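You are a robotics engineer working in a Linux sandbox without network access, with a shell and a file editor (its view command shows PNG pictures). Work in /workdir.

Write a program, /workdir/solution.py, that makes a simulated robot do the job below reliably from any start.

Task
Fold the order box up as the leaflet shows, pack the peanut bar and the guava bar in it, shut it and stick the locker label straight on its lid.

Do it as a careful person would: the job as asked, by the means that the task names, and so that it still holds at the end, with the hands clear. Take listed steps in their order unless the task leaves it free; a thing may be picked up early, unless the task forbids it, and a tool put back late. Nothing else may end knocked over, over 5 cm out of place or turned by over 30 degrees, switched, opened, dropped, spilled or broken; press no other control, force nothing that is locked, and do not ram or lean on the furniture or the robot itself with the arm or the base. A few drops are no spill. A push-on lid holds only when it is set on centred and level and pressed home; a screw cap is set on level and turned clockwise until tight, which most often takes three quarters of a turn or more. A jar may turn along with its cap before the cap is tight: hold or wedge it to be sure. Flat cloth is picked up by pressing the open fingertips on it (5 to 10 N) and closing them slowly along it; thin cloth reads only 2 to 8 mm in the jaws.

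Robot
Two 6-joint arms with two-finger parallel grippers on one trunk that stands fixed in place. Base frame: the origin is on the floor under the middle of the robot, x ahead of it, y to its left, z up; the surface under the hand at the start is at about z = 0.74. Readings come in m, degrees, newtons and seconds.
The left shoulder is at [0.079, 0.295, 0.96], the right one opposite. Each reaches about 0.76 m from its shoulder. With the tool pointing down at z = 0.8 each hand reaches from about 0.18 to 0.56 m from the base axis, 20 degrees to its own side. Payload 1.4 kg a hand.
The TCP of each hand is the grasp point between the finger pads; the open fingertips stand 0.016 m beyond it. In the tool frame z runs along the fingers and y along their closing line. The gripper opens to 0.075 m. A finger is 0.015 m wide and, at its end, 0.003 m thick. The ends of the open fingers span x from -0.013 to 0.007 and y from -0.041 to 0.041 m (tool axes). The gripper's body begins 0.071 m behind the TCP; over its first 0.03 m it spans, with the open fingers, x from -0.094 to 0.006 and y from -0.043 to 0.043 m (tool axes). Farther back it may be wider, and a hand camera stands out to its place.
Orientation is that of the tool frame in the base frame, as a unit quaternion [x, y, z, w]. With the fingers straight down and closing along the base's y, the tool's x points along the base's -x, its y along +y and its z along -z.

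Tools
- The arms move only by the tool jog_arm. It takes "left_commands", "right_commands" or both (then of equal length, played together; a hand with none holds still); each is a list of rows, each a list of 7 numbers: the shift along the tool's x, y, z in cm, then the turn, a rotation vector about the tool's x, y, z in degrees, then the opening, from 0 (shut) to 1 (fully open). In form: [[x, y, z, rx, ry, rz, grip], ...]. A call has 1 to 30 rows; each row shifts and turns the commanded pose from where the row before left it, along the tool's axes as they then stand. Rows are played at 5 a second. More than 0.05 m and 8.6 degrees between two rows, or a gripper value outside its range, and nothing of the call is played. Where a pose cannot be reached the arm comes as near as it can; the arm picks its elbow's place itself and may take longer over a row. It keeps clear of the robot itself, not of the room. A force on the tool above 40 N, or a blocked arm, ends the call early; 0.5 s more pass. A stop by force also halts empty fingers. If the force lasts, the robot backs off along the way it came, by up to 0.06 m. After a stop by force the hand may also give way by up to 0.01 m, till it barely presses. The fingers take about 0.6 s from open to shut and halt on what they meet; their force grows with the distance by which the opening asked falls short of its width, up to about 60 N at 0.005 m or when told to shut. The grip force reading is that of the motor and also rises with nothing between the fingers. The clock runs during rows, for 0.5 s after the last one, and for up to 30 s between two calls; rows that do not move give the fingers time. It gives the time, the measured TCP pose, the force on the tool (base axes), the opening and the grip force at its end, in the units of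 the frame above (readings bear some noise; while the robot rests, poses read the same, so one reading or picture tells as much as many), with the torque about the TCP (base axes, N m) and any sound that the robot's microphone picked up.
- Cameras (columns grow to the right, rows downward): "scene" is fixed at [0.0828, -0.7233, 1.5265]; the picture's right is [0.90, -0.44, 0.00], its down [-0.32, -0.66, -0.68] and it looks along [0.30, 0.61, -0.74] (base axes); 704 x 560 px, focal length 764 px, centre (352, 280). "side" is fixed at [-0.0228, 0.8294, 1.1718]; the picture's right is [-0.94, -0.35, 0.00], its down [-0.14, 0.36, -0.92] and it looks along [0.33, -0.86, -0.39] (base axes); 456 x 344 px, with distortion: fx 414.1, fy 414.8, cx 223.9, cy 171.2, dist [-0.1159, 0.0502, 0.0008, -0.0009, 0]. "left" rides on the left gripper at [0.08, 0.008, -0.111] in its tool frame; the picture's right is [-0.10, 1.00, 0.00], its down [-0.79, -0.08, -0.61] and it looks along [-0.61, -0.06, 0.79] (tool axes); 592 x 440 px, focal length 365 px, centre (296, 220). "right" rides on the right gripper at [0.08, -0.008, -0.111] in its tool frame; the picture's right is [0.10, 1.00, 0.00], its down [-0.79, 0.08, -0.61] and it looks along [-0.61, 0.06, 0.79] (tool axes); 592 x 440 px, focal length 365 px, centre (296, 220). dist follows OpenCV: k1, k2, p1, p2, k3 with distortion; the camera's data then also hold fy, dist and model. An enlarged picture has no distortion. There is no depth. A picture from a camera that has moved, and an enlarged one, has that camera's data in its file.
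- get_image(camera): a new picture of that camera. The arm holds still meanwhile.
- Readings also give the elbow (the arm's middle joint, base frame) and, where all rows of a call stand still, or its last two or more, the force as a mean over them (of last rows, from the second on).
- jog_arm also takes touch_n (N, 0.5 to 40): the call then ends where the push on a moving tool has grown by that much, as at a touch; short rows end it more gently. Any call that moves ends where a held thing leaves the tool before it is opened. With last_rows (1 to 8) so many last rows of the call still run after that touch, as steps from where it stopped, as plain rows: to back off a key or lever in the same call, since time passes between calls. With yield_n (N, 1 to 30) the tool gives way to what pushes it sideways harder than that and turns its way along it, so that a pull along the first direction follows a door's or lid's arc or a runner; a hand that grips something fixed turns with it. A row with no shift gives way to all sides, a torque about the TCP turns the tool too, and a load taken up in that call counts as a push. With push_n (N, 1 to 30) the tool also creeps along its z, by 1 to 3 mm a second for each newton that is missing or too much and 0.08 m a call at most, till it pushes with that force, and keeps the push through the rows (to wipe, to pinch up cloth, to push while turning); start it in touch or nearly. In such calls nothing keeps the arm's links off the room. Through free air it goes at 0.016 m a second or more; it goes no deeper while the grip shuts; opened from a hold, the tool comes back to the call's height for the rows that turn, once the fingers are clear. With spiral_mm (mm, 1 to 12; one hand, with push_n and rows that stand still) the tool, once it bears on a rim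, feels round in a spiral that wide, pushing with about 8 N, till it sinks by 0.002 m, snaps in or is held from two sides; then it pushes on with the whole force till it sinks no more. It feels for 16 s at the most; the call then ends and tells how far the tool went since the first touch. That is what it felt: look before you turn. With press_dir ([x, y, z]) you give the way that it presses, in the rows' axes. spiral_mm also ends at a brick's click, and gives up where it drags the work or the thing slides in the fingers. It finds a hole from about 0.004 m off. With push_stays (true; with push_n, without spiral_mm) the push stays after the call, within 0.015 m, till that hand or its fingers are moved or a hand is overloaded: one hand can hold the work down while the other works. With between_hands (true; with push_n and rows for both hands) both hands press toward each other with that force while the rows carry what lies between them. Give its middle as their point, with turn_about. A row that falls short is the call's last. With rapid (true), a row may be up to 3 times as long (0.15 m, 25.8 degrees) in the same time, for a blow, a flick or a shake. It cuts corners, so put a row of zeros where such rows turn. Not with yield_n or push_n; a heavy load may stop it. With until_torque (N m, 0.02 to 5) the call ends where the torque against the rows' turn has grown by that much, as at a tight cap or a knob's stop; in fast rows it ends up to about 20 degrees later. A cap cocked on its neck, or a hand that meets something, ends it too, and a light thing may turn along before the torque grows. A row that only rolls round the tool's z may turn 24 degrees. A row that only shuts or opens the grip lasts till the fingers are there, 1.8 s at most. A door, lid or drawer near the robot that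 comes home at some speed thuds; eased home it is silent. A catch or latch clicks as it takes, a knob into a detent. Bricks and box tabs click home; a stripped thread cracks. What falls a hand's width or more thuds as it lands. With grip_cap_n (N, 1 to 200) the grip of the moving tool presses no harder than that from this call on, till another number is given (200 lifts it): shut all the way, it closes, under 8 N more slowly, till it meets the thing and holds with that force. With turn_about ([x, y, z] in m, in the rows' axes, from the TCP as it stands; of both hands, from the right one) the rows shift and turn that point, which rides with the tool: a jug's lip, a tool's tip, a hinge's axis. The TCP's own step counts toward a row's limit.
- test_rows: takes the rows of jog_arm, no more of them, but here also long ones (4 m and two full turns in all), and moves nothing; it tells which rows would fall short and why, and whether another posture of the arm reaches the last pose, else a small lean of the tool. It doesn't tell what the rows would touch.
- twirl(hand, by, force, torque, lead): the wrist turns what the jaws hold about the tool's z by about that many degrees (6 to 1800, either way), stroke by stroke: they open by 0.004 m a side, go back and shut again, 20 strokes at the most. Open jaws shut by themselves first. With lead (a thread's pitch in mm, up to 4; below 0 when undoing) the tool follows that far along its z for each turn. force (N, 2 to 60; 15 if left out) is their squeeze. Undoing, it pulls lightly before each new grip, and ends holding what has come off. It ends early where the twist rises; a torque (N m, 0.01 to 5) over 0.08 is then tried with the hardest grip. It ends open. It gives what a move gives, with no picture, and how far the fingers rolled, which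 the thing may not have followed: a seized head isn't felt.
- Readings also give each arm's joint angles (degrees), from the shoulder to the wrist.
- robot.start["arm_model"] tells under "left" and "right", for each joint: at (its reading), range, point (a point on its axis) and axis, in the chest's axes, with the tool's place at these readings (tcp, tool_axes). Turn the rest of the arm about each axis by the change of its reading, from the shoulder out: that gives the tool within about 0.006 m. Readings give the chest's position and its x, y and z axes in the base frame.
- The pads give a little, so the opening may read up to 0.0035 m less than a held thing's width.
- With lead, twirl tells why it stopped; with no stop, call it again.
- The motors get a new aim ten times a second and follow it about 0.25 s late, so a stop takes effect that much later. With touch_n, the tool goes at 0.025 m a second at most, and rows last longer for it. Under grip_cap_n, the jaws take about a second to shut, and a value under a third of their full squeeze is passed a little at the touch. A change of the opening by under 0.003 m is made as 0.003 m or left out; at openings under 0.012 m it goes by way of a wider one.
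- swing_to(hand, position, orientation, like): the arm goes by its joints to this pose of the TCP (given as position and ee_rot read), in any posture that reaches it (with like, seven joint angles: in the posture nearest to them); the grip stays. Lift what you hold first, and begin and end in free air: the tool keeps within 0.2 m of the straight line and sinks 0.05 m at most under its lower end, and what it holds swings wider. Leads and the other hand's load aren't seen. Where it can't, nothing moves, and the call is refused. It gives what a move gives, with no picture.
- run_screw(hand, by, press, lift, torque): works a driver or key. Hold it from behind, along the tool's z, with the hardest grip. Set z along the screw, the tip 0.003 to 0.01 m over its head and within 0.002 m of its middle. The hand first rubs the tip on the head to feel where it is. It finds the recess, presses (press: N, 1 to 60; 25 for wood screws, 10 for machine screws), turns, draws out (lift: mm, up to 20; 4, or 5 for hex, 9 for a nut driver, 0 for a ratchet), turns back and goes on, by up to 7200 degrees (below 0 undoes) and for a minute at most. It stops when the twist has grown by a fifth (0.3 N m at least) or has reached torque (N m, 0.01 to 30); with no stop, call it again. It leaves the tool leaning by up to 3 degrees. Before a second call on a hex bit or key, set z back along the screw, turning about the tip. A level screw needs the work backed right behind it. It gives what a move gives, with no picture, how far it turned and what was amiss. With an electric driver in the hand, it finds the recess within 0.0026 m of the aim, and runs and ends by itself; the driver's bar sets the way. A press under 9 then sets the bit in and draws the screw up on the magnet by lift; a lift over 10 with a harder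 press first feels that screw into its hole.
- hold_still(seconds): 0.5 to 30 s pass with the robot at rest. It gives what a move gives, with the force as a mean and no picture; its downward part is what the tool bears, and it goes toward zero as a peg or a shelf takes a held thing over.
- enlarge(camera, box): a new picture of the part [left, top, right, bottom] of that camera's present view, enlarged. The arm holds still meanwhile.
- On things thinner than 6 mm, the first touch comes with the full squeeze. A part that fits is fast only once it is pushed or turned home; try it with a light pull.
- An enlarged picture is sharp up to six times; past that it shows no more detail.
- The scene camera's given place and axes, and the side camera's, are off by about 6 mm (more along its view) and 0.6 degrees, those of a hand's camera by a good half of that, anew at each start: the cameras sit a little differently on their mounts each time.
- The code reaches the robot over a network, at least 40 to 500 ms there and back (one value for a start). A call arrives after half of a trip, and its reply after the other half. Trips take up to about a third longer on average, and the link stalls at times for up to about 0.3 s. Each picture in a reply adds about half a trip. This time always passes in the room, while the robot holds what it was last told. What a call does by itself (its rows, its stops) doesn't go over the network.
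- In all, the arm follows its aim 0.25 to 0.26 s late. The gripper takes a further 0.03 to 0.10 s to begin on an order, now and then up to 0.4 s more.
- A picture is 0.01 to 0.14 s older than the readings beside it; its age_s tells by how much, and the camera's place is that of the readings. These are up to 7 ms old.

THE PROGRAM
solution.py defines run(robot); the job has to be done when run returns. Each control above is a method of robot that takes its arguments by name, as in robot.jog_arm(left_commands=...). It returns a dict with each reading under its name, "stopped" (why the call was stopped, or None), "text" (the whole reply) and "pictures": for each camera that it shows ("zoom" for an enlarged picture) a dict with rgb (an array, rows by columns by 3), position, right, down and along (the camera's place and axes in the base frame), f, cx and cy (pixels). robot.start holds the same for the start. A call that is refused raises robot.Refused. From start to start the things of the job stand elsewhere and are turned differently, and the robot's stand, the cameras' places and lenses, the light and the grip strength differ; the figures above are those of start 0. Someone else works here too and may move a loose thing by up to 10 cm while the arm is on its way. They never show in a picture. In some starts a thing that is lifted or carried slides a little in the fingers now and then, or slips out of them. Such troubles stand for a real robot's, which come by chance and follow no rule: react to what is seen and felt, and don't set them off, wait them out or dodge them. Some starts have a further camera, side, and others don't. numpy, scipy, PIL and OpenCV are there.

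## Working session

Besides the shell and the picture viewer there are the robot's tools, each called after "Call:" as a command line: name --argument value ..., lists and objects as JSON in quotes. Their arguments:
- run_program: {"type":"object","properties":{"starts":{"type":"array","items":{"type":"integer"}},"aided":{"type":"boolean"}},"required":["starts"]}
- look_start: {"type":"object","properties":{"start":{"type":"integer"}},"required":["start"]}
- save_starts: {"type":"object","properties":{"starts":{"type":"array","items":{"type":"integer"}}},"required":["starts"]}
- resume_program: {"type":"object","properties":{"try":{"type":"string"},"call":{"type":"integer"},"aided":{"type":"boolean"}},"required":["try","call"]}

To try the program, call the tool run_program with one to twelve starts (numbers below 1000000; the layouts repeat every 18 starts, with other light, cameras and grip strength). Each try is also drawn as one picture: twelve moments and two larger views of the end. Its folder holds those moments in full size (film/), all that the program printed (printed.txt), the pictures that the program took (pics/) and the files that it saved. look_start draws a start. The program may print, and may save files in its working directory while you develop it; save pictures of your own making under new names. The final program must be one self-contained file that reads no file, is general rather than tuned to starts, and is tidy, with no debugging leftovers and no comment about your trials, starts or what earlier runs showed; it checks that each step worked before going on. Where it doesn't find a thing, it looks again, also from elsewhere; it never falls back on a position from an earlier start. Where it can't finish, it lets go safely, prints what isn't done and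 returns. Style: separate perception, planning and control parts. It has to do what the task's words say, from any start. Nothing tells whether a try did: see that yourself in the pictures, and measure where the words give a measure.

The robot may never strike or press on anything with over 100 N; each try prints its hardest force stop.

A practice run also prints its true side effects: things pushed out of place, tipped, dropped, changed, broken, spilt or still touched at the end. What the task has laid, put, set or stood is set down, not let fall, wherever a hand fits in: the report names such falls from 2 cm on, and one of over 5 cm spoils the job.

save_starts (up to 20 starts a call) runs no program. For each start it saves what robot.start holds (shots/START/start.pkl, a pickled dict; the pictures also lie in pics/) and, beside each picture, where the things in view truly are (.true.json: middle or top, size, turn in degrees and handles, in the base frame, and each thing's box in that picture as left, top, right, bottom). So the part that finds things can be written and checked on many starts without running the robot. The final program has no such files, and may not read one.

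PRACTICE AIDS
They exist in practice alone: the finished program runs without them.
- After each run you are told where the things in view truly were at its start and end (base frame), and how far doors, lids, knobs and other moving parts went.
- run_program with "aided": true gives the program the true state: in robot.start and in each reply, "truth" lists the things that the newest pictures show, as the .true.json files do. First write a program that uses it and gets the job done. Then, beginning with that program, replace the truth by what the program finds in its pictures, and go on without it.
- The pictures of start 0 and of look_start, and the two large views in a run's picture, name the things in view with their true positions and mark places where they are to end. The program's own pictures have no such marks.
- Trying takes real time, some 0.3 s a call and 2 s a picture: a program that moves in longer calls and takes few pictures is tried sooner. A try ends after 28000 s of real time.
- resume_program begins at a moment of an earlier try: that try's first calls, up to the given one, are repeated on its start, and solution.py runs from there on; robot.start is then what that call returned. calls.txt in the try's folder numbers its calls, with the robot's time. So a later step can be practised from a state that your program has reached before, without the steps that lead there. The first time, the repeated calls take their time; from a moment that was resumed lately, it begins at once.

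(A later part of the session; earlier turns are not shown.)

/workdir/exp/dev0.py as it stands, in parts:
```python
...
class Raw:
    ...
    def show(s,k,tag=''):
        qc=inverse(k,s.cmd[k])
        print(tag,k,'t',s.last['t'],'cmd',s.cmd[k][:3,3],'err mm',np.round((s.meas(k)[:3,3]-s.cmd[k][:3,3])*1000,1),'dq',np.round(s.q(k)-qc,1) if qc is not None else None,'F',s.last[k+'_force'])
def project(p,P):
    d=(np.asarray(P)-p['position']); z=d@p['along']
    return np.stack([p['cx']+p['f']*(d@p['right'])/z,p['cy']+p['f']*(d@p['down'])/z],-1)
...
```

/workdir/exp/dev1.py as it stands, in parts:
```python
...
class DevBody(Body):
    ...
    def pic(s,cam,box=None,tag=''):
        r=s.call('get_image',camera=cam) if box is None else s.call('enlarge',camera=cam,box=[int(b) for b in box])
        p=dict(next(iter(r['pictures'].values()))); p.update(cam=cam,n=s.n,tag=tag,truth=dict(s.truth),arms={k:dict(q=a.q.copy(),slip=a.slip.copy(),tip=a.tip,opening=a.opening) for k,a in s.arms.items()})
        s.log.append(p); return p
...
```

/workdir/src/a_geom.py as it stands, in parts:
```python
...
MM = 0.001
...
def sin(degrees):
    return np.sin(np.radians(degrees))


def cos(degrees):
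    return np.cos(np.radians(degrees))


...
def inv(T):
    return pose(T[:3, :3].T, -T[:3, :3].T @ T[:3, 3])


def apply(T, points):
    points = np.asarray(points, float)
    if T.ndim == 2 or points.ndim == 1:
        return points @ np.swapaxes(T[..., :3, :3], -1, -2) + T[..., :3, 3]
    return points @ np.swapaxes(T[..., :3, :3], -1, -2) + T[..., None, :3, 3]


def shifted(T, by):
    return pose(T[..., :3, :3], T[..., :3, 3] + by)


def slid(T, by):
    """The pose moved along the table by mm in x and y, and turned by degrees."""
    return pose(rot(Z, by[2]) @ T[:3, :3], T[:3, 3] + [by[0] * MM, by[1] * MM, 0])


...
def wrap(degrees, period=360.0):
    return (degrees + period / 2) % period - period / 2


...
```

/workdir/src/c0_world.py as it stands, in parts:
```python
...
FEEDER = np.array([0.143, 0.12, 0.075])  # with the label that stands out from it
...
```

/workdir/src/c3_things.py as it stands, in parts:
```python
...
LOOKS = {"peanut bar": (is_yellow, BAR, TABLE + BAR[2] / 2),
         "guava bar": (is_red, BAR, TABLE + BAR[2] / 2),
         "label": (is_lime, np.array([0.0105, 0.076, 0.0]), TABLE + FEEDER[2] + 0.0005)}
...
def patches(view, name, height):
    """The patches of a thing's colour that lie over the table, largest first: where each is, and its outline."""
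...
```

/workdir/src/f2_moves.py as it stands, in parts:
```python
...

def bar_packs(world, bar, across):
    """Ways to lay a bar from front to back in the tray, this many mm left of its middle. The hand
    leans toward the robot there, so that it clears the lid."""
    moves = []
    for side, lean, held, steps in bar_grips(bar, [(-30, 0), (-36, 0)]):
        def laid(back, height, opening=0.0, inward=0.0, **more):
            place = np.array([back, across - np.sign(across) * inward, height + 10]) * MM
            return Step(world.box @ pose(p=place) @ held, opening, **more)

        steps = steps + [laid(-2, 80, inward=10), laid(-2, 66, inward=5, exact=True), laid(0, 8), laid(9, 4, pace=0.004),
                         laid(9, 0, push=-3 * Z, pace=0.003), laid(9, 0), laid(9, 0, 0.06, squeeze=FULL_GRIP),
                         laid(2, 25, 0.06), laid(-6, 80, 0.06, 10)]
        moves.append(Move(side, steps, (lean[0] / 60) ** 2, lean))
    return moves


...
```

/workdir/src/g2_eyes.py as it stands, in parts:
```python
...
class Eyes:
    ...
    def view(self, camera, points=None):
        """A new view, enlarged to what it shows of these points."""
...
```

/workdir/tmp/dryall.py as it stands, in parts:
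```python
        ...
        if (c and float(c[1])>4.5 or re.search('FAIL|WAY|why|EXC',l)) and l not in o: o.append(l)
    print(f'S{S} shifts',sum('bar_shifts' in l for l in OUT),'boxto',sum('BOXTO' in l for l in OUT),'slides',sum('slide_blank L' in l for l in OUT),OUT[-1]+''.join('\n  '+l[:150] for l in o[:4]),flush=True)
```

```bash
cd /workdir && grep -h "out of reach" runs/103_start8[16]/log.txt runs/103_start8[16]/printed.txt | cut -c1-420 | head -8; sed -n '96,107p' runs/103_start86/calls.txt; sed -n '162,171p' runs/103_start81/calls.txt; cat src/f3_places.py; grep -n "def first_folds" -A42 src/f1_moves.py
```

```text
169 287s   >> left hand out of reach, approached as far as the arm can: row 13 (row 13: the arm would meet the robot's body;
170 288s   FAIL a move ended early: out of reach ['break_creases', 'prepare', 'approached', 'approach', 'travel', 'follow', '_play']
105 209s   >> left hand out of reach, approached as far as the arm can: row 23 (row 23: the arm would meet the other arm; sh
106 210s   FAIL a move ended early: out of reach ['break_creases', 'lead', 'follow', '_play']
110 215s   >> left hand out of reach, approached as far as the arm can: row 1 (row 1: the arm would meet the other arm; shor
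115 221s   >> left hand out of reach, approached as far as the arm can: row 1 (row 1: the arm would meet the other arm; shor
116 222s EXC Failure('a move ended early: out of reach') [('attempt', 2437), ('free_hands', 2450), ('withdraw', 2150), ('lead', 2165), ('follow', 1971), ('_play', 2003)]
96 185.1 s jog_arm
97 190.8 s hold_still
98 192.8 s jog_arm
99 195.4 s jog_arm
100 201.6 s jog_arm
101 201.9 s enlarge
102 202.2 s enlarge
103 202.6 s enlarge
104 203.0 s enlarge
105 209.4 s jog_arm
106 210.4 s swing_to
107 211.3 s jog_arm
162 267.7 s enlarge
163 276.6 s jog_arm
164 279.7 s jog_arm
165 279.9 s enlarge
166 280.1 s enlarge
167 280.4 s enlarge
168 283.4 s jog_arm
169 286.7 s jog_arm
170 287.6 s swing_to
171 288.5 s jog_arm
RIM = EDGES[EDGES[:, 6] > 0][::4, :3]  # points round the flat blank
NEAR_RIM = RIM[RIM[:, 0] < 0.115]  # those that stay low once the lid is up
BLANK_MIDDLE = pose(p=(0.05, 0.0, 0.0))


def lying(x, y, yaw=0.0, height=CARD / 2):
    return pose(rot(Z, yaw), (x, y, TABLE + height))


def rim_gaps(block, boxes, rim=RIM):
    return block.gaps((apply(np.array(boxes), rim), 0.0)).min(axis=-1)


def blank_costs(world, boxes, berth):
    """How near the flat blank comes, in each of these poses, to what stands on the table for good."""
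    blocks = [block for name, block in world.blocks().items() if name not in BARS] + [SHELF]
    return sum(crowding(rim_gaps(block, boxes), berth) for block in blocks)


def work_place(world):
    """Where both hands can get at the box from all sides. While the lid lies back, it needs room before the leaflet."""
    xs, ys = np.arange(0.352, 0.39, 0.004), np.arange(0.03, 0.108, 0.005)
    boxes = np.array([lying(x, y) for x, y in product(xs, ys)])
    is_open, blocks = world.angles["back"] < 60, world.blocks()
    costs = ((((0.374 if is_open else 0.386, 0.03) - boxes[:, :2, 3]) / (0.02, 0.05)) ** 2).sum(axis=1)
    costs += 14 * crowding(rim_gaps(blocks["feeder"], boxes, NEAR_RIM), 0.1)
    if is_open and "leaflet" in blocks:
        costs += crowding(rim_gaps(blocks["leaflet"], boxes), 0.04) + 300 * np.maximum(0, -rim_gaps(blocks["leaflet"], boxes))
    return boxes[costs.argmin()]


def first_place_costs(world, boxes):
    """How ill each pose of the flat blank suits the first fold, for which a finger needs table before its front edge."""
    boxes, goal = np.array(boxes), work_place(world)
    front = apply(boxes, np.array([[-0.1153, -0.06, 0], [-0.1153, 0.06, 0]]))[..., 0]
    yaws = np.array([yaw_of(box) for box in boxes])
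    return ((((boxes - goal)[:, :2, 3] / [0.07, 0.05]) ** 2).sum(axis=1) + (yaws / 16) ** 2 + 4 * blank_costs(world, boxes, 0.015)
            + 6 * crowding(front.mean(axis=1) - world.table_edge, 0.042) + 60 * crowding(front.max(axis=1) - SHELF_FRONT, 0.075))


def first_places(world):
    """The poses of the flat blank that promise most for the first fold."""
    boxes = [lying(*place) for place in product(np.arange(0.3, 0.47, 0.008), np.arange(-0.03, 0.16, 0.03), range(-24, 25, 8))]
    return [boxes[i] for i in np.argsort(first_place_costs(world, boxes))[:14]]


def blank_course(world, goal):
    """Poses through which the flat blank slides to the goal."""
    start, goal = world.box @ BLANK_MIDDLE, goal @ BLANK_MIDDLE
    distance, angle = gap(start, goal)
    shares, courses = np.linspace(0, 1, int(max(distance / 0.02, angle / 8)) + 2)[1:], []
    for detour in product(np.arange(-0.06, 0.07, 0.02), repeat=2):
        course = [shifted(blend(start, goal, s), sin(180 * s) * np.r_[detour, 0]) @ inv(BLANK_MIDDLE) for s in shares]
        courses.append((blank_costs(world, course, 0.02).sum() + 10 * np.hypot(*detour), course))
    return min(courses, key=lambda entry: entry[0])[1]


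def slides(world, course, side):
    """Ways for one hand to press on its own end of the flat blank and to take it through these poses."""
    moves, press, boxes = [], 6.0, np.array([world.box] + course)
    spots = [(u, s * v) for s in (1, -1) for u, v in ((0, 185), (0, 122), (35, 185), (-35, 185), (-86, 60), (-85, 115), (85, 115), (170, 55), (250, 30))]
    for spot, heading, lean in product(spots, (-40, 0, 40), product((0, -20, -35), (0, 20))):
        points = apply(boxes, np.array([*spot, 1.5]) * MM)
        aside = (SIGN[side] * (points - (boxes @ BLANK_MIDDLE)[:, :3, 3])[:, 1]).min()
        if aside > 0.07 and points[:, 0].min() > world.table_edge + 0.03:
            tips = standing(hand(heading, (lean[0], SIGN[side] * lean[1])), points)
            steps = [Step(shifted(tips[0], 0.04 * Z)), Step(shifted(tips[0], 0.005 * Z)), Step(tips[0], push=-press * Z, pace=0.003)]
            steps += [Step(tip, push=press * (0.38 * unit(way) - Z)) for tip, way in zip(tips[1:], np.diff(points, axis=0))]
            steps += [steps[-1], Step(tips[-1], push=-press * Z), Step(tips[-1]), Step(shifted(tips[-1], 0.04 * Z))]
            moves.append(Move(side, steps, (np.hypot(*lean) / 45) ** 2 + (heading / 120) ** 2 + 0.1 / aside, (spot, heading, lean)))
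    return moves


def box_returns(world, goal):
    """Ways to pinch the front wall, once that is up, and to take the box to the goal."""
    hinge, angle, moves = Hinge(world, "front"), world.angles["front"], []
    for side, flip, slant, along in product(SIDES, (1, -1), (-20, 0, 20, 40), (38, -38)):
        tip = pose(astride(hinge, angle, flip, SIGN[side] * slant), hinge.point(along, 38, angle))
        boxes = [blend(world.box, goal, share) for share in span(0, 1, 0.3)]
        steps = [Step(drawn_back(tip, 0.05), 0.034), Step(tip, 0.034, exact=True), Step(tip, squeeze=25.0)]
        steps += [Step(box @ inv(world.box) @ tip, box=box) for box in boxes]
        last = steps[-1]
        steps += [replace(last, exact=True), replace(last, opening=0.034, squeeze=FULL_GRIP), Step(drawn_back(last.tip, 0.05), 0.034, box=goal)]
        moves.append(Move(side, steps, (slant / 50) ** 2, (flip, slant, along)))
    return moves


def box_places(world):
    """Poses round the work place in which the box stands clear of all else."""
    work, rim = work_place(world), apply(inv(world.box), world.corners())
    boxes = [slid(work, way) for way in product((-20, 0, 20), (-30, 0, 30), (-12, 0, 12)) if any(way)]
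    room = np.min([rim_gaps(block, boxes, rim) for block in world.blocks().values()], axis=0)
    return [work] + [box for box, free in zip(boxes, room) if free > 0.015 and box[0, 3] > world.table_edge + 0.075]


def cost_at(planner, box, moves, touched):
    """How hard the best of these moves would be with the box in another pose, and how far that is from its work place."""
    world, by = copy(planner.world), box @ inv(planner.world.box)
    world.box, (distance, angle) = box, gap(box, work_place(world))
    moves = [replace(move, steps=moved(move.steps, by)) for move in moves]
    return Planner(world, planner.arms).least_cost(moves, touched) + (distance / 0.04) ** 2 + (angle / 15) ** 2


def needed_room(world, course):
    """Points of the table that the box passes on its course and that the fingers need round it afterward."""
    work = work_place(world)
    boxes = course + [blend(course[-1], work, s) for s in (0.5, 1.0)]
    margins = grid(np.linspace(-0.07, 0.09, 6), np.linspace(-0.26, 0.26, 15), 0.0).reshape(-1, 3)
    return np.vstack([apply(np.array(boxes), RIM).reshape(-1, 3), apply(work, margins)])


def bar_room(bar, points):
    return Block(bar, BAR / 2).gaps((points, 0.0)).min()


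def bar_rests(world, name, points):
    """Free places for a bar on its own side of the box, clear of these points; each comes with its cost, the cheapest first."""
    bar, others = world.bars[name], [block for other, block in world.blocks().items() if other != name]
    outline, goals = grid(np.linspace(-0.06, 0.05, 6), np.linspace(-0.04, 0.04, 4), 0.0).reshape(-1, 3), []
    farthest = max(0.52, *(abs(place[1, 3]) for place in world.bars.values()))
    for x, y in product(np.arange(max(0.32, world.table_edge + 0.07), 0.63, 0.03), np.arange(0.24, farthest, 0.025)):
        goal = lying(x, np.sign(bar[1, 3]) * y, 0, BAR[2] / 2)
        room = min([bar_room(goal, points)] + [rim_gaps(block, [goal], outline)[0] - block.berth for block in others])
        if room > 0.012:
            goals.append((crowding(room, 0.04) + 4 * gap(goal, bar)[0] + 3 * np.hypot(x - 0.44, y - 0.33), goal))
    return sorted(goals, key=lambda entry: entry[0])
119:def first_folds(world, goal):
120-    """Ways to break both wall creases while the back wall is held down: the bottom is tipped up
121-    by the front wall's edge, then the front wall is pinched and bent as the bottom goes down.
122-    Without the hold, the hand then takes the box to the goal."""
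123-    hinge, moves = Hinge(world, "bottom"), []
124-    for side, along, flip in product(SIDES, (-70, -50, -30, 30, 50, 70), (1, -1)):
125-        finger = OuterFinger(hinge, 171.8, along, flip)
126-        if -0.015 < hinge.point(along, finger.width, 0)[0] - world.table_edge < 0.022:
127-            continue
128-        steps = finger.bite(34)
129-        steps += [finger.under(7, 10, 18, 55, 0, clear=10), finger.under(7, 10, 18, 55, 0, 3),
130-                  finger.under(20, 14, 18, 55, 0.5, 3), finger.under(35, 22, 20, 50, 1, 2),
131-                  finger.under(55, 35, 26, 30), finger.under(55, 35, 26, 3), finger.under(55, 35, 26, 0)]
132-        states = [{"bottom": tipped, "front": bent}
133-                  for tipped, bent in ((55, 0), (68, 0), (55, 15), (35, 45), (15, 75), (15, 85), (25, 65), (35, 50))]
134-        folds = carried(world, "front", steps[-2], states)
135-        folds[1].dwell = folds[5].dwell = 5.0
136-        folds[-1].check = True
137-        held = inv(world.frames(**states[-1])["front"]) @ folds[-1].tip
138-        tipped, level = {"bottom": 15.0, "front": 50.0, "back": 15.0}, {"bottom": 0.0, "front": 62.0, "back": 30.0}
139-        steps += folds
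140-        for share, state in ((0.1, tipped), (0.5, {**level, "bottom": 4.0}), (1.0, level)):
141-            box = blend(world.box, goal, share)
142-            steps.append(Step(panel_frames(state, box)["front"] @ held, angles=state, box=box))
143-        steps += [replace(steps[-1], opening=0.04), Step(drawn_back(steps[-1].tip, 0.04), 0.04, angles={**level, "front": 47.0}, box=goal)]
144-        moves.append(Move(side, steps, (along / 80) ** 2, (along, flip)))
145-    return moves
146-
147-
148-def finger_hull(opening=0.0):
149-    """Points along the edges of the two fingers, from the tip pose."""
150-    depth = np.arange(0, 66, 4.0)
151-    thick = np.interp(depth, [0, 25, 65], [3, 7, 24]) + opening / MM / 2
152-    return MM * np.vstack([np.column_stack([x + 0 * depth, s * thick, -depth])
153-                           for x in (6, -6 - 0.73 * depth) for s in (1, -1)])
154-
155-
156-FINGER_END = finger_hull()[finger_hull()[:, 2] == 0]
157-
158-
159-def against(frame, name, tip, away, face=-1):
160-    """The tip pose, backed away just so far that shut fingers stay off the panel's lower (-1) or
161-    upper face; and the point of the blank at which they then touch it."""
```

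```bash
cd /workdir && for f in runs/09[7-9]_*/log.txt runs/103_*/log.txt; do echo -n "$(basename $(dirname $f)): "; grep -E "bar_shifts|bar_packs|slipped out|bar isn't|left the tool" $f | sed -E 's/.*(bar_shifts|bar_packs) (left|right) *(\(+-?[0-9]+, -?[0-9]+\))?.*/\1\3/; s/bar_shifts/S/; s/bar_packs/P/; s/.*slipped out.*/SLIP/; s/.*isn.t in.*/MISS/; s/.*isn.t seen.*/UNSEEN/; s/.*row ([0-9]+) .*left the tool.*/l\1/' | tr -d '( ' | tr '\n' ' '; echo; done; grep -n "^BAR\b\|^BAR =" src/*.py; python3 - <<E
import json,glob
f=sorted(glob.glob('/workdir/shots/*/pics/*scene*.true.json')+glob.glob('/workdir/shots/*/*scene*.true.json'))[0]
d=json.load(open(f))
for t in (d if isinstance(d,list) else d.get('things',[])):
    if 'bar' in str(t.get('name')): print(t)
E
```

```text
097_start36: 7080s#SL0,0),[0.47,0.36]))c0.6 l15 
097_start37: 6475s#SL0,0),[0.44,0.42]))c0.4 
097_start39: 431763s#PL-30,0)c1.8rt:4@11ri:3@11 461804s#SL-45,12),[0.41,0.48]))c43.1leaflet:-52@2tuck:5@0 480843s#PL-30,0)c1.8lt:3@11li:3@11 
097_start41: 6172s#SL-15,0),[0.53,0.3]))c1.4 
097_start42: 6189s#SL0,0),[0.53,0.27]))c2.1margin6 77149s#SL0,0),[0.47,0.42]))c0.4 
097_start46: 60102s#SL0,0),[0.5,0.42]))c1.0 
097_start48: 
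097_start50: 
098_start48: 
099_start55: 71105s#SL0,0),0.4399999999999999,0.42000000000000015)c0.4 88153s#SL-15,-12),0.5599999999999998,0.33000000000000007)c4.0 116206s#SL-15,0),0.5599999999999998,0.33000000000000007)c0.9 138242s#SL-15,0),0.5599999999999998,0.33000000000000007)c0.9 158273s#SL-15,0),0.5599999999999998,0.33000000000000007)c0.9 l13 l13 5961076s#PL-30,0)c1.8rt:4@11ri:3@11 6171112s#PL-30,0)c1.9lt:4@11li:3@11 
099_start57: l13 l13 521953s#PL-30,0)c1.8rt:4@11ri:3@11 542990s#PL-30,0)c1.8lt:4@11li:3@11 
099_start58: 6991s#SL0,0),0.4099999999999999,0.3600000000000001)c0.5 l13 l13 6371066s#PL-30,0)c1.9rt:4@11ri:3@11 6581102s#PL-30,0)c1.8lt:4@11li:3@11 
099_start60: 96144s#SL0,0),0.5299999999999998,0.27)c1.7 
099_start62: 
099_start65: l15 5231004s#PL-30,0)c2.1rt:3@11ri:3@11 5441043s#PL-30,0)c2.0lt:4@11li:3@11 l9 
099_start66: 
099_start70: 5981s#SL0,0),0.4099999999999999,0.4800000000000002)c1.4 77127s#SL0,0),0.4399999999999999,0.3600000000000001)c0.2 
103_start72: 6994s#SL0,0),0.4399999999999999,0.3400000000000001)c0.5 l2 SLIP 87150s#SL0,0),0.46999999999999986,0.3650000000000001)c0.6 105205s#SL0,0),0.37999999999999995,0.4900000000000002)c1.2 
103_start74: 6894s#SL0,0),0.37999999999999995,0.3900000000000001)c0.7 85150s#SL0,0),0.5299999999999998,0.3400000000000001)c0.5 6661014s#PL-30,0)c2.5rt:3@11ri:3@11 6871046s#PL-30,0)c1.8lt:4@11li:3@11 
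103_start77: 7090s#SL-15,0),0.5299999999999998,0.44000000000000017)c1.7 622954s#PL-30,0)c1.9rt:3@11ri:3@11 643983s#PL-30,0)c1.9lt:3@11li:3@11 
103_start79: 5890s#SL0,0),0.4099999999999999,0.3650000000000001)c0.6 MISS 74164s#SL0,0),0.4399999999999999,0.3650000000000001)c0.6 85204s#SL0,0),0.4399999999999999,0.3650000000000001)c0.6 102239s#SL-15,0),0.5599999999999998,0.24)c1.1 
103_start80: 6581s#SL0,0),0.4399999999999999,0.3400000000000001)c0.6 l3 593976s#PL-30,0)c1.9rt:4@11ri:3@11 6251025s#PL-30,0)c1.9lt:4@11li:3@11 
103_start81: 107148s#SL0,0),0.37999999999999995,0.44000000000000017)c1.0 124207s#SL0,0),0.37999999999999995,0.44000000000000017)c0.5 7021188s#PL-30,0)c4.9rt:4@11ri:3@11OWN:9@0 7231225s#PL-30,0)c1.9lt:3@11li:3@11 
103_start82: 6889s#SL0,0),0.5299999999999998,0.3400000000000001)c0.9 86146s#SL0,0),0.37999999999999995,0.4650000000000002)c0.6 103177s#SL0,0),0.37999999999999995,0.44000000000000017)c0.5 6681155s#PL-30,0)c1.8rt:4@11ri:3@11 6921195s#SL0,0),0.37999999999999995,0.44000000000000017)c0.4 7061224s#PL-30,0)c4.7lt:3@11li:3@11OWN:10@0 
103_start84: 
103_start85: 6081s#SL0,0),0.4099999999999999,0.3650000000000001)c0.9 80142s#SL-15,0),0.5599999999999998,0.265)c1.3 
103_start86: 
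103_start87: 5270s#SL-15,-12),0.5939999999999999,0.3400000000000001)c2.3 l4 SLIP 70135s#SL-15,12),0.5939999999999999,0.3400000000000001)c2.3 73170s#SL-15,-12),0.5939999999999999,0.31500000000000006)c2.3 MISS 89200s#SL-15,-12),0.5939999999999999,0.3650000000000001)c2.3 
103_start89: 6673s#SL0,0),0.4399999999999999,0.41500000000000015)c0.7 83130s#SL25,-12),0.32,0.5150000000000002)c4.0 l13 7221132s#PL-30,0)c3.3rt:4@11ri:3@11 7411162s#PL-30,0)c1.8lt:4@11li:3@11 
src/c0_world.py:6:BAR = np.array([0.085, 0.052, 0.017])
{'name': 'peanut bar', 'centre': [0.411, 0.255, 0.748], 'size': [0.052, 0.085, 0.017], 'yaw': 12.0, 'tilt': 0, 'foot_top_z': [0.74, 0.757], 'box': [240, 128, 270, 165]}
{'name': 'guava bar', 'centre': [0.297, 0.344, 0.748], 'size': [0.052, 0.085, 0.017], 'yaw': -157.0, 'tilt': 0, 'foot_top_z': [0.74, 0.757], 'box': [181, 116, 208, 152]}
```

```bash
cd /workdir && grep -n "label" runs/103_start81/log.txt | cut -c1-110 | head -16; grep "spot scene label None" runs/103_start8[12]/log.txt | cut -c1-60; cat off.py | head -40; cat dev/c_replay.py
```

```text
2:14 26s    spot scene label None
3:15 26s    spot side label None
4:17 31s    spot right label None
5:20 34s    spot right label None
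6:23 36s    spot right label None
7:26 41s    spot right label None
8:29 46s    spot right label None
9:32 52s    spot right label None
10:35 55s    spot right label None
11:38 59s    spot right label None
12:41 63s    spot right label None
13:44 65s    spot right label None
14:47 67s    spot right label None
15:50 71s    spot right label None
19:104 148s    spot scene label None
20:105 148s    spot side label 357,-364,-16.7 E-4.9,-3.1,0.1 z0
runs/103_start81/log.txt:14 26s    spot scene label None
runs/103_start81/log.txt:104 148s    spot scene label None
runs/103_start81/log.txt:926 1504s    spot scene label None
runs/103_start81/log.txt:946 1554s    spot scene label None
runs/103_start82/log.txt:10 8s    spot scene label None
runs/103_start82/log.txt:61 79s    spot scene label None
runs/103_start82/log.txt:922 1538s    spot scene label None
runs/103_start82/log.txt:944 1591s    spot scene label None
# offline: python3 off.py script.py  (runs script inside the namespace of the current sources)
import sys,os,types,glob; src=open(sys.argv[1]).read() if len(sys.argv)>1 and sys.argv[1]!='-' else sys.stdin.read(); os.chdir('/workdir/tmp'); sys.path.insert(0,'/workdir')
m=types.ModuleType('sol'); sys.modules['sol']=m; G=m.__dict__
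for f in sorted(glob.glob('/workdir/src/*.py'))+sorted(glob.glob('/workdir/dev/*.py')): exec(compile(open(f).read(),f,'exec'),G)
G['DRY']=True; G['ROBOT']=object(); G['ARGS']=sys.argv[2:]; exec(src,G)
def load_looks(pat):
    out=[]
    for d in sorted(x for p in pat.split() for x in glob.glob(f'/workdir/runs/{p}*')):
        if not os.path.exists(d+'/looks.pkl'): continue
        P=pickle.load(open(d+'/looks.pkl','rb')); files=sorted(glob.glob(d+'/pics/*_zoom.json'),key=lambda f:int(os.path.basename(f).split('_')[0]))
        m={p[0]:f for p,f in zip(P['pics'][::-1],files[::-1])}
        for r in P['looks']:
            r['id']=os.path.basename(d).replace('start','')+':%d'%r['n']
            for v in r['views']: v['file']=m.get(v['pic'][0])
            if all(v['file'] for v in r['views']): out.append(r)
    return out
def rec_balls(r):
    B=[arm_balls(Chain(s,nudge(v[3])),q,o) for s,(q,o,v) in r['arms'].items()]
    return np.vstack([np.column_stack(b) for b in B])
def rec_views(r,skip=()):
    o=[]
    for v in r['views']:
        n,cam,f,cx,cy=v['pic']
        if cam in skip: continue
        w=View(dict(rgb=cv2.imread(v['file'][:-5]+'.png')[...,::-1],f=f,cx=cx,cy=cy),v['place'],v['white'],v['doubt'],rec_balls(r)); w.cam=cam; o.append(w)
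    return o
def pic(run,n):
    d=glob.glob(f'/workdir/runs/{run.replace("_","_start")}')[0]; P=pickle.load(open(d+'/looks.pkl','rb')); files=sorted(glob.glob(d+'/pics/*_zoom.png'),key=lambda f:int(os.path.basename(f).split('_')[0]))
    (n,cam,f,cx,cy),fn=min(zip(P['pics'][::-1],files[::-1]),key=lambda e:abs(e[0][0]-n)); J=json.load(open(fn[:-4]+'.json'))
    white=[v['white'] for r in P['looks'] for v in r['views'] if v['pic'][1]==cam][0]
    v=View(dict(rgb=cv2.imread(fn)[...,::-1],f=f,cx=cx,cy=cy),P.get('places',{}).get(n,camera_pose(J)),white); v.cam=cam; v.tag=f'{run}:{n}{cam}'; return v
def show(*spec,n=None,W=None):
    vs=[pic(r,k) for r,ks in zip(spec[::2],spec[1::2]) for k in ks]; montage([overlay(v) for v in vs],[v.tag for v in vs],n,W); return vs
def ck(run,n):
    global JOB,V
    JOB,V=Uk(open('/workdir/runs/%s/ck_%d.pkl'%(run.replace('_','_start'),n),'rb')).load(); return JOB
def conv(W,A,stage=9): return W if isinstance(W,dict) else {n:(A[n]-20,A[n]+10) if stage<4 and n in EARS else (-10,165) for n in W}
```

```bash
cd /workdir && python3 off.py <<E
show('103_81',(14,15,17,20,22,23,26,29,32,104,925,926),'103_82',(10,61,921,922),n=8,W=230)
E
```

```text
(no output)
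```

View /workdir/tmp/m.png

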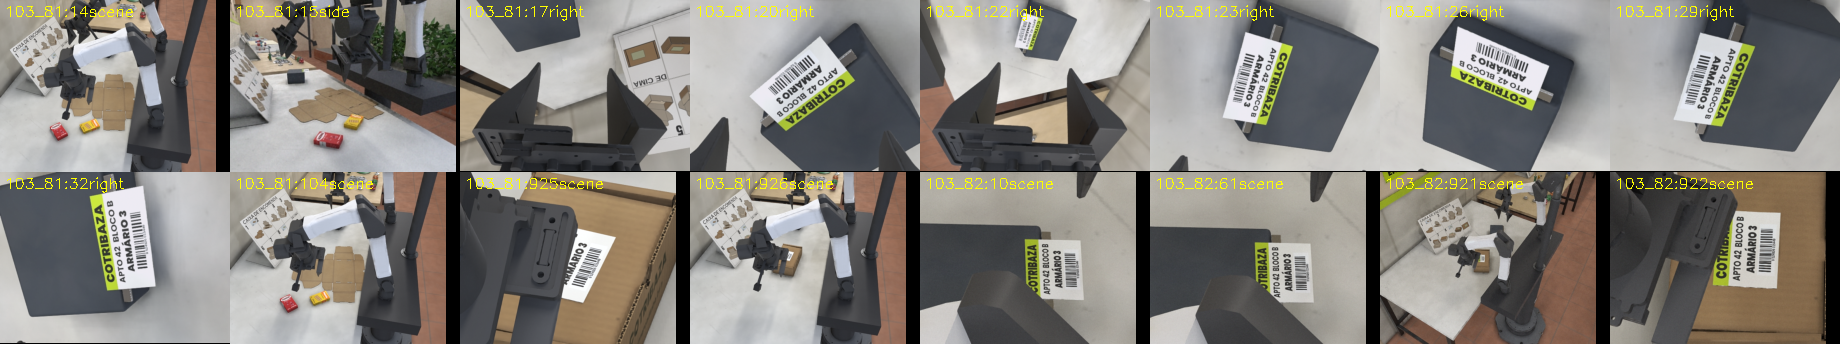

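```bash
cd /workdir && python3 off.py <<E
import inspect
def dbg(view,name,height):
    corners = np.array(list(product((-0.5, 0.5), repeat=3))) * LOOKS[name][1]
    ways = np.array([cos(np.arange(0, 360, 3)), sin(np.arange(0, 360, 3))])
    for start, outline in patches(view, name, height)[:1]:
        extent, pixel = (outline @ ways).max(axis=0), (inv(view.place) @ start)[2, 3] / view.f / MM
        def placed(values):
            return shifted(slid(start, [*values[:2], wrap(values[2], 180)]), values[4] * MM * Z)
        def misses(values):
            return np.r_[((view.project(apply(placed(values), corners)) @ ways).max(axis=0) - extent) * pixel - values[3],
                         values[4] / view.doubt[0] * 0.8]
        best = min((least_squares(misses, [0, 0, yaw, 0, 0], loss="soft_l1", f_scale=0.7, max_nfev=25) for yaw in (-60, 1, 60)),
                   key=lambda result: result.cost)
        print(view.tag,np.round(best.x,1),round(np.percentile(np.abs(best.fun), 90),2),round(pixel,2),np.round(placed(best.x)[:3,3]*1000),view.doubt)
for n in (20,23,26,29,32,35,38,41,44,47,50,53):
    v=pic('103_81',n); v.doubt=(1.2,.4); dbg(v,'label',LOOKS['label'][2]); v.doubt=(8,.4); dbg(v,'label',LOOKS['label'][2])
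print(FEEDER,LOOKS['label'])
import json,glob
for f in sorted(glob.glob('/workdir/shots/*/pics/*scene*.true.json')+glob.glob('/workdir/shots/*/*scene*.true.json'))[:40:2]:
    d=json.load(open(f))
    print(f.split('/')[3],[ (t['centre'][2],t['size']) for t in (d if isinstance(d,list) else d.get('things',[])) if 'label' in t['name'] and 'centre' in t],end='; ')
E
```

```text
103_81:20right [  3.6  -6.7 -14.4   0.3 -12. ] 0.26 0.31 [ 363. -355.  803.] (1.2, 0.4)
103_81:20right [  4.4  -7.7 -14.4   0.  -14.7] 0.23 0.31 [ 364. -356.  801.] (8, 0.4)
103_81:23right [  5.   -7.4 -13.8   0.6 -14.1] 0.4 0.34 [ 366. -345.  801.] (1.2, 0.4)
103_81:23right [  6.6  -8.6 -13.8   0.3 -17.9] 0.3 0.34 [ 367. -346.  798.] (8, 0.4)
103_81:26right [  8.1  -4.1 -12.9   0.6 -12.1] 0.34 0.31 [ 356. -365.  803.] (1.2, 0.4)
103_81:26right [ 10.1  -5.1 -12.9   0.3 -15.3] 0.3 0.31 [ 358. -366.  800.] (8, 0.4)
103_81:29right [  4.1 -12.8 -13.1   0.6 -15.6] 0.36 0.3 [ 358. -354.  800.] (1.2, 0.4)
103_81:29right [  5.4 -15.1 -13.1   0.2 -19.5] 0.28 0.3 [ 360. -356.  796.] (8, 0.4)
103_81:32right [  6.1   2.  -13.7   0.5 -14. ] 0.34 0.31 [ 360. -369.  801.] (1.2, 0.4)
103_81:32right [  7.6   1.9 -13.7   0.2 -17.6] 0.26 0.31 [ 361. -369.  798.] (8, 0.4)
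103_81:35right [  9.2   1.4 -13.1   0.5 -14.8] 0.32 0.31 [ 360. -362.  801.] (1.2, 0.4)
103_81:35right [ 11.1   1.3 -13.1   0.2 -18.3] 0.23 0.31 [ 362. -363.  797.] (8, 0.4)
103_81:38right [  7.6 -10.9 -13.2   0.6 -14.8] 0.36 0.32 [ 356. -356.  801.] (1.2, 0.4)
103_81:38right [  9.4 -12.8 -13.3   0.3 -18.3] 0.31 0.32 [ 357. -357.  797.] (8, 0.4)
103_81:41right [  9.   -4.  -12.9   0.7 -12.8] 0.36 0.34 [ 354. -364.  803.] (1.2, 0.4)
103_81:41right [ 11.2  -4.9 -12.9   0.4 -16.1] 0.33 0.34 [ 357. -365.  799.] (8, 0.4)
103_81:44right [ 13.    1.4 -14.6   0.6 -14.8] 0.39 0.37 [ 362. -355.  801.] (1.2, 0.4)
103_81:44right [ 15.7   1.5 -14.5   0.3 -18.1] 0.31 0.37 [ 365. -354.  797.] (8, 0.4)
103_81:47right [  9.8  -1.7 -13.7   0.6 -12.1] 0.32 0.35 [ 363. -349.  803.] (1.2, 0.4)
103_81:47right [ 12.1  -2.1 -13.7   0.3 -15.1] 0.28 0.35 [ 365. -349.  800.] (8, 0.4)
103_81:50right [  6.3  -8.  -13.6   0.4 -16.3] 0.32 0.35 [ 367. -345.  799.] (1.2, 0.4)
103_81:50right [  7.8  -9.2 -13.6   0.1 -20. ] 0.25 0.35 [ 368. -346.  796.] (8, 0.4)
103_81:53right [  6.6  -6.6 -13.1   0.8 -10.9] 0.42 0.34 [ 354. -361.  805.] (1.2, 0.4)
103_81:53right [  8.7  -8.4 -13.1   0.5 -14.4] 0.37 0.34 [ 356. -363.  801.] (8, 0.4)
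[0.143 0.12  0.075] (<function is_lime at 0x7f9f20bcf060>, array([0.011, 0.076, 0.   ]), np.float64(0.8154999999999999))
0 [(0.815, [0.076, 0.046, 0.0])]; 10 [(0.815, [0.076, 0.046, 0.0])]; 12 [(0.815, [0.076, 0.046, 0.0])]; 14 [(0.815, [0.076, 0.046, 0.0])]; 16 [(0.815, [0.076, 0.046, 0.0])]; 2 [(0.815, [0.076, 0.046, 0.0])]; 4 [(0.815, [0.076, 0.046, 0.0])]; 6 [(0.815, [0.076, 0.046, 0.0]), (0.777, [0.12, 0.118, 0.075])]; 8 [(0.815, [0.076, 0.046, 0.0])]; 
```

```bash
cd /workdir && cp -r src src_old7 && cat ed.py && cat dev/b_harness.py | cut -c1-260 | sed -n '1,200p'
```

```text
def sub(f,a,b,n=1):
    f='/workdir/'+f; s=open(f).read(); assert s.count(a)>=1,(f,a); assert n==0 or s.count(a)==n,(f,a,s.count(a)); open(f,'w').write(s.replace(a,b))
def cut(f,a,b,new):
    """replace from the start of a up to (not including) b; b=None: to the end"""
    f='/workdir/'+f; s=open(f).read(); assert s.count(a)==1,(f,a,s.count(a)); i=s.index(a); j=len(s) if b is None else s.index(b,i+1); open(f,'w').write(s[:i]+new+s[j:])
ROBOT=None; RESUME=None; OVERRIDE=False; STOP=None; DEVTRIES=None; WATCH={}; TRACE={}
class D: pass
def dev_init():
    global V; V=D(); V.n=0; V.t=0; V.fresh=0; V.truth={}; V.G=None; V.looks=[]; V.pics=[]; V.places={}; V.shown={}; V.stage=0; V.tb=None
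def log(*a):
    t=re.sub(r'np\.(float|int)\d+\(([^)]*)\)',r'\2',' '.join(map(str,a))).replace('array','')
    if DRY: OUT.append(t)
    else: open('log.txt','a').write(f'{V.n} {V.t:.0f}s {t}\n')
OUT=[]
def note(r):
    for t in r.get('truth') or []: V.truth[t['name']]=dict(t,n=V.n)
    V.t=r.get('t',V.t)
def patch(cls,name):
    old=getattr(cls,name)
    def deco(f): setattr(cls,name,lambda *a,**k:f(old,*a,**k))
    return deco
@patch(Body,'call')
def _(old,s,name,**kw):
    V.n+=1
    if DRY:
        for a in s.arms.values(): a.q=a.aimed_q.copy(); a.opening=a.aimed_opening
        V.t+=.7+.2*len(kw.get('left_commands') or kw.get('right_commands') or [])+kw.get('seconds',0)
        return dict(stopped=None,text='')
    if name not in('get_image','enlarge'): V.fresh=V.n
    r=old(s,name,**kw); note(r)
    if name=='enlarge': p=r['pictures']['zoom']; V.pics.append((V.n,kw['camera'],p['f'],p['cx'],p['cy']))
    elif 'left_position' in r:
        for l in r['text'].split('\n'):
            if l and not l.startswith(('t:','left_','right_','chest','left joints','right joints','stops so')): log('  >>',l[:110])
        if name in('jog_arm','hold_still') and V.stage and any(f.name=='lead' for f in traceback.extract_stack()): trace(s,r,name,kw)
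    return r
def trace(b,r,name,kw):
    w=JOB.world; t=f'{V.stage} {V.n} '+('dwell' if name=='hold_still' else 'r%d'%len(kw.get('left_commands') or kw['right_commands'])); work=JOB.hands.last_way[0]
    for x,a in b.arms.items():
        if x+'_commands' in kw or name=='hold_still' and x==work: t+=f" |{x[0].upper()} {rr(apply(inv(w.box),a.tip[:3,3])*1e3)} e{rr((a.tip-a.aim)[:3,3]*1e3)} p{rr(a.push)} f{rr(a.exerted())} F{rr(r[x+'_force'])} o{a.opening*1e3:.0f}"
    names=TRACE.get(V.stage)
    if names and work and (name=='hold_still' or work+'_commands' in kw) and w.worked:
        JOB.eyes.view('side' if work=='left' and 'side' in JOB.eyes.fixed else 'scene',around(b.arms[work].tip[:3,3]+.02*Z,.075)); B,A=trueangles(w)
        t+=' || '+' '.join(f'{ab(n)}={A[n]:.0f}' for n in A if ab(n) in names.split())+('' if B is None or apart(V.G@B,w.box)<.003 else ' B'+dpose(V.G@B,w.box))
    open('trace.txt','a').write(t+'\n')
@patch(Body,'regain')
def _(old,s,side):
    a=s.arms[side]; e=rr((a.tip-a.aim)[:3,3]*1e3); r=old(s,side); log('   regain',side,e,'' if r else 'REFUSED'); return r
def fresh(n): return V.truth.get(n,{'n':-1})['n']>=V.fresh
def truebox(w):
    T=V.truth
    if not fresh('order box'): return None,0
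    b=T['order box']; a=b['yaw']+90; c=np.array(b['centre']); A=[];Bq=[]; tip=np.degrees(np.arcsin(np.clip((c[2]-.7415)/.0565,0,1))) if b['tilt']>2 and V.stage<=3 else 0.
    if tip and b['tilt']<40: tip=b['tilt']
    f=lambda u:.0565+(u-.0565)*cos(tip)
    if w.box is not None: a0=yawof(w.box); a=a0+wrap(a-a0,180)
    for n,p in (('left outer wall',(0,.0932)),('right outer wall',(0,-.0932)),('front wall',(-.0565,0)),('back wall',(.0565,0))):
        if fresh('order box '+n): A.append(p); Bq.append(T['order box '+n]['pivot'][:2])
    A=np.array(A+[(0,0.)]);A[:,0]=f(A[:,0]);Bq=np.array(Bq+[c[:2]])
    if len(A)>3:
        a0,b0=A-A.mean(0),Bq-Bq.mean(0); a2=np.degrees(np.arctan2((a0[:,0]*b0[:,1]-a0[:,1]*b0[:,0]).sum(),(a0*b0).sum())); a+=np.clip(wrap(a2-a),-.5,.5)
    R=rot(Z,a); return pose(R,[*(Bq-A@R[:2,:2].T).mean(0),.7415]),tip
def trueangles(w):
    B,tip=truebox(w); A={k:V.truth['order box '+v]['now'] for k,v in TN.items() if fresh('order box '+v)}
    if B is not None: A['bottom']=tip
    if 'back' in A: A['back']-=tip
    return B,A
def truething(n):
    t=V.truth.get({'label':'locker label'}.get(n,n))
    return None if not t else (np.eye(4) if V.G is None else V.G)@pose(rot(Z,t['yaw']+90),t['centre'])
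dpose=lambda A,B,p=360:rr([*((A-B)[:2,3]*1e3),wrap(yawof(A)-yawof(B),p)],1)
bstr=lambda B:f'{B[0,3]*1e3:.0f},{B[1,3]*1e3:.0f},{yawof(B):.1f}'
@patch(Eyes,'view')
def _(old,s,camera,*a,**k):
    v=old(s,camera,*a,**k); v.rec=dict(pic=V.pics[-1],run=os.path.basename(os.getcwd()),place=v.place,white=s.white[camera],doubt=v.doubt); V.places[V.n]=v.place; V.views.append(v) if hasattr(V,'views') else 0; return v
@patch(Fit,'support')
def _(old,s,*a):
    r=old(s,*a)
    if not a and 'V' in globals(): V.sup=r
    return r
@patch(Eyes,'look')
def _(old,s,*a,**k):
    w=s.world
    if DRY: w.worked={}; return 0.
    rec=dict(box=w.box,angles=dict(w.angles),worked=dict(w.worked),fast=set(w.fast),k=k,stage=V.stage,arms={x:(m.true_joints,m.opening,m.model.values) for x,m in s.body.arms.items()}); V.views=[]; err=None; t0=time.process_time()
    try: d=old(s,*a,**k)
    except Failure as e: err=e; d=0.
    B,A=trueangles(w); rec.update(n=V.n,views=[v.rec for v in V.views],est=(w.box,dict(w.angles))); del V.views; t=''; bad=False
    if B is not None and V.G is not None:
        B=V.G@B; bad=apart(B,w.box)>.005; t=f' E{dpose(w.box,B)}'*int(apart(B,w.box)>.0025); tl=V.truth['order box']['tilt']; t+=f' TILT{tl}'*(tl>1)
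    rec['true']=(B if V.G is not None else None,A); V.looks.append(rec)
    for n in NAMES:
        e=w.angles[n]; x=A.get(n); wrong=x is not None and abs(e-x)>(12 if n.endswith(('top','inner')) else 5)
        if wrong or abs((e if x is None else x)-V.shown.get(n,0))>(1.5 if n in('front','back') else 2.5): t+=f' {ab(n)}={e:.0f}?' if x is None else f' {ab(n)}={x:.0f}'+f'(!{e:.0f})'*int(wrong); V.shown[n]=e if x is None else x
        if wrong and OVERRIDE: w.angles[n]=x
    if V.tb is None or apart(V.tb,w.box)>.002: t=' box '+bstr(w.box)+t; V.tb=w.box
    if t or V.sup[1]<.55: log(f'   look {V.sup[1]:.2f}{t}')
    if OVERRIDE and (bad or err) and B is not None: w.box=B; w.worked={}; return apart(B,rec['box'])
    if err: raise err
    return d
@patch(Eyes,'spot')
def _(old,s,camera,name,near=None,*a,**k):
    if DRY: return near
    r=old(s,camera,name,near,*a,**k); T=truething(name)
    if r is None or T is None or V.G is not None and (V.stage or np.linalg.norm((r-T)[:2,3])>.003): log('   spot',camera,name,'None' if r is None else bstr(r)+('' if T is None else ' E'+dpose(r,T,180)+' z%.0f'%((r-T)[2,3]*1e3)))
    return r
@patch(Eyes,'is_in_box')
def _(old,s,n):
    if DRY: return True
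    r=old(s,n); t=V.truth[n]; log('   in box',r,rr(apply(inv(s.world.box)@V.G,t['centre'])*1e3),'yaw %.0f'%wrap(t['yaw']+90-yawof(s.world.box),180),'tilt',t['tilt']); return r
@patch(Eyes,'measure_arms')
def _(old,s):
    old(s); s.view('scene',around(s.world.box[:3,3],.1)) if V.truth else 0; B=truebox(s.world)[0]
    if B is not None: V.G=s.world.box@inv(B)
    log('   cal %.2f'%s.misfit,*(rr(a.model.values[3,:5],1) for a in s.body.arms.values()),'G',dpose(s.world.box,B) if B is not None else '')
@patch(Eyes,'_take_shot')
def _(old,s,*a):
    r=old(s,*a)
    if not r: log('   shot failed',a,rr(V.sup,2))
    return r
@patch(Eyes,'survey')
def _(old,s):
    old(s); w=s.world; log('   edge %.3f'%w.table_edge,'leaflet',None if w.leaflet is None else bstr(w.leaflet))
def explain(P,m,touched=(),other=None):
    ch=P.arms[m.side].chain; q=ch.inverse(np.array([s.tip for s in m.steps])); o={}; op=np.array([s.opening for s in m.steps])
    for i,s in enumerate(m.steps):
        g,b=P.gaps(arm_balls(ch,q[i],s.opening),s,touched)
        for n in g:
            if g[n]<b[n].berth*.5: o[ab(n)]=min(o.get(ab(n),(99,0)),(int(g[n]*1e3),i))
    if other:
        a=P.arms[other.side]; g=ball_gaps(arm_balls(ch,q,op),arm_balls(a.chain,a.chain.inverse(other.steps[-1].tip),other.steps[-1].opening))
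        if g.min()<.022: o['ARM']=(int(g.min()*1e3),int(g.argmin()))
    g=P.own_room(m.side,q,op,np.array([s.push for s in m.steps]))
    if g.min()<.015: o['OWN']=(int(g.min()*1e3),int(g.argmin()))
    mg=joint_margin(P.as_read(m.side,q)).min()
    return f'{m.side[0].upper()} {m.note} c{m.cost:.1f} '+' '.join(f'{k}:{v[0]}@{v[1]}' for k,v in o.items())+f' margin{mg:.0f}'*int(mg<8)
def why(P,moves,n=2):
    o=[]
    for m in moves:
        ch=P.arms[m.side].chain; q=ch.inverse(np.array([s.tip for s in m.steps])); j=joint_margin(P.as_read(m.side,q)); sh=np.nan_to_num(P.own_room(m.side,q,np.array([s.opening for s in m.steps]),np.array([s.push for s in m.steps])),nan=1)
        o.append((min(j.min(),sh.min()*1e3-8),m.side,m.note,'step',int(j.argmin()),rr(q[j.argmin()]),'own',int(sh.argmin()),int(sh.min()*1e3)))
    for e in sorted(o,key=lambda e:-e[0])[:n]: log('  why %.0f'%e[0],*e[1:])
def caller():
    f=sys._getframe(3); w=f.f_locals.get('ways'); return getattr(getattr(w,'func',w),'__name__',f.f_code.co_name)
@patch(Planner,'best')
def _(old,s,moves,touched,*a,**k):
    c=caller()
    if c[0]=='_' or c in('withdraw','park'): return old(s,moves,touched,*a,**k)
    try: m=old(s,moves,touched,*a,**k)
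    except Failure:
        if c!='can_pack': why(s,moves)
        raise
    if c!='can_pack': log(' #',c,explain(s,m,touched))
    return m
@patch(Planner,'best_beside')
def _(old,s,moves,touched,other,*a):
    m=old(s,moves,touched,other,*a)
    if caller()!='approach': log(' #  beside',explain(s,m,touched))
    elif np.linalg.norm((m.steps[0].tip[:3,3]-MIDDLE)[:2])>.4: log(' #  far rest',m.side,'%.1f'%m.cost)
    return m
@patch(Eyes,'held_strip')
def _(old,s,g):
    if DRY: return g
    r=old(s,g); t=V.truth['locker label']; T=truething('label'); L=g@STRIP_TO_LABEL; F=pose(rot(Z,yawof(L)),L[:3,3]); loc=lambda p:rr(apply(inv(F),p)*1e3)
    log('   held true',loc(T[:3,3]),'yaw %.1f tilt %d'%(wrap(yawof(T)-yawof(F),180),t['tilt']),'seen',None if r is None else loc((r@STRIP_TO_LABEL)[:3,3])+' yaw/roll'+rr(np.degrees((inv(F)@r)[[0,2],1])*[-1,1],1)); return r
@patch(Eyes,'label_on')
def _(old,s,lid): return lid if DRY else old(s,lid)
@patch(Planner,'best_with_hold')
def _(old,s,moves,touched,holds):
    if caller()=='first_place_cost': return old(s,moves,touched,holds)
    try: m,h=old(s,moves,touched,holds)
    except Failure: why(s,moves); raise
    log(' #',caller(),explain(s,m,touched,h),'| hold','same' if JOB.hands.has_hold(h) else explain(s,replace(h,steps=h.steps[-1:]),h.pinches)); return m,h
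@patch(Planner,'way')
def _(old,s,side,*a,**k):
    r=old(s,side,*a,**k)
    if r[1]>4:
        A=s.arms[side]; O=s.arms[OTHER[side]]; b=arm_balls(A.chain,r[0],a[1]); g,_=s.gaps(b,Step(None),()); g['ARM']=ball_gaps(b,arm_balls(O.chain,O.true_joints,O.opening)); g['OWN']=s.own_room(side,r[0],a[1])
        log('   WAY',side,'%.1f'%r[1],sys._getframe(3).f_code.co_name,*(f'{ab(n)}:{v.min()*1e3:.0f}@{v.argmin()}' for n,v in g.items() if v.min()<(.02 if n.isupper() else .008)))
    return r
@patch(Hands,'lead')
def _(old,s,side,steps):
    W=WATCH.get(V.stage)
    if DRY or not W or len(steps)<W.get('min',8): return old(s,side,steps)
    for i,st in enumerate(steps):
        old(s,side,[st]); a=s.arms[side]
        for c in W.get('cams',['scene']): JOB.eyes.view(c,around(a.tip[:3,3],W.get('r',.07)) if c not in SIDES else None)
        B,A=trueangles(s.world)
        log(f'     {i}',' '.join(f'{ab(n)}={A[n]:.0f}' for n in W['names'] if n in A),'tip',rr(apply(inv(s.world.box),a.tip[:3,3])*1e3),'e',rr((a.tip-a.aim)[:3,3]*1e3),'f',rr(a.exerted(),1),'o%.0f'%(a.opening*1e3),'' if B is None else 'B'+dpose(V.G@B,s.world.b
@patch(Job,'take_box_to')
def _(old,s,g):
    if gap(g,s.world.box)[0]>.01 or gap(g,s.world.box)[1]>4: log('   BOXTO',bstr(g))
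    return old(s,g)
class Pk(pickle.Pickler):
    def persistent_id(s,o):
        if isinstance(o,type) and globals().get(o.__name__) is o and o.__module__==Body.__module__: return o.__name__
        if o is ROBOT: return 'ROBOT'
class Uk(pickle.Unpickler):
    def persistent_load(s,i): return globals()[i]
def logged(act):
    def f():
        try: act()
        except Failure as e: log('  FAIL',e,[x.name for x in traceback.extract_tb(e.__traceback__) if x.name not in('f','_','<lambda>','expect')]); raise
    return f
def stages_loop(job):
```

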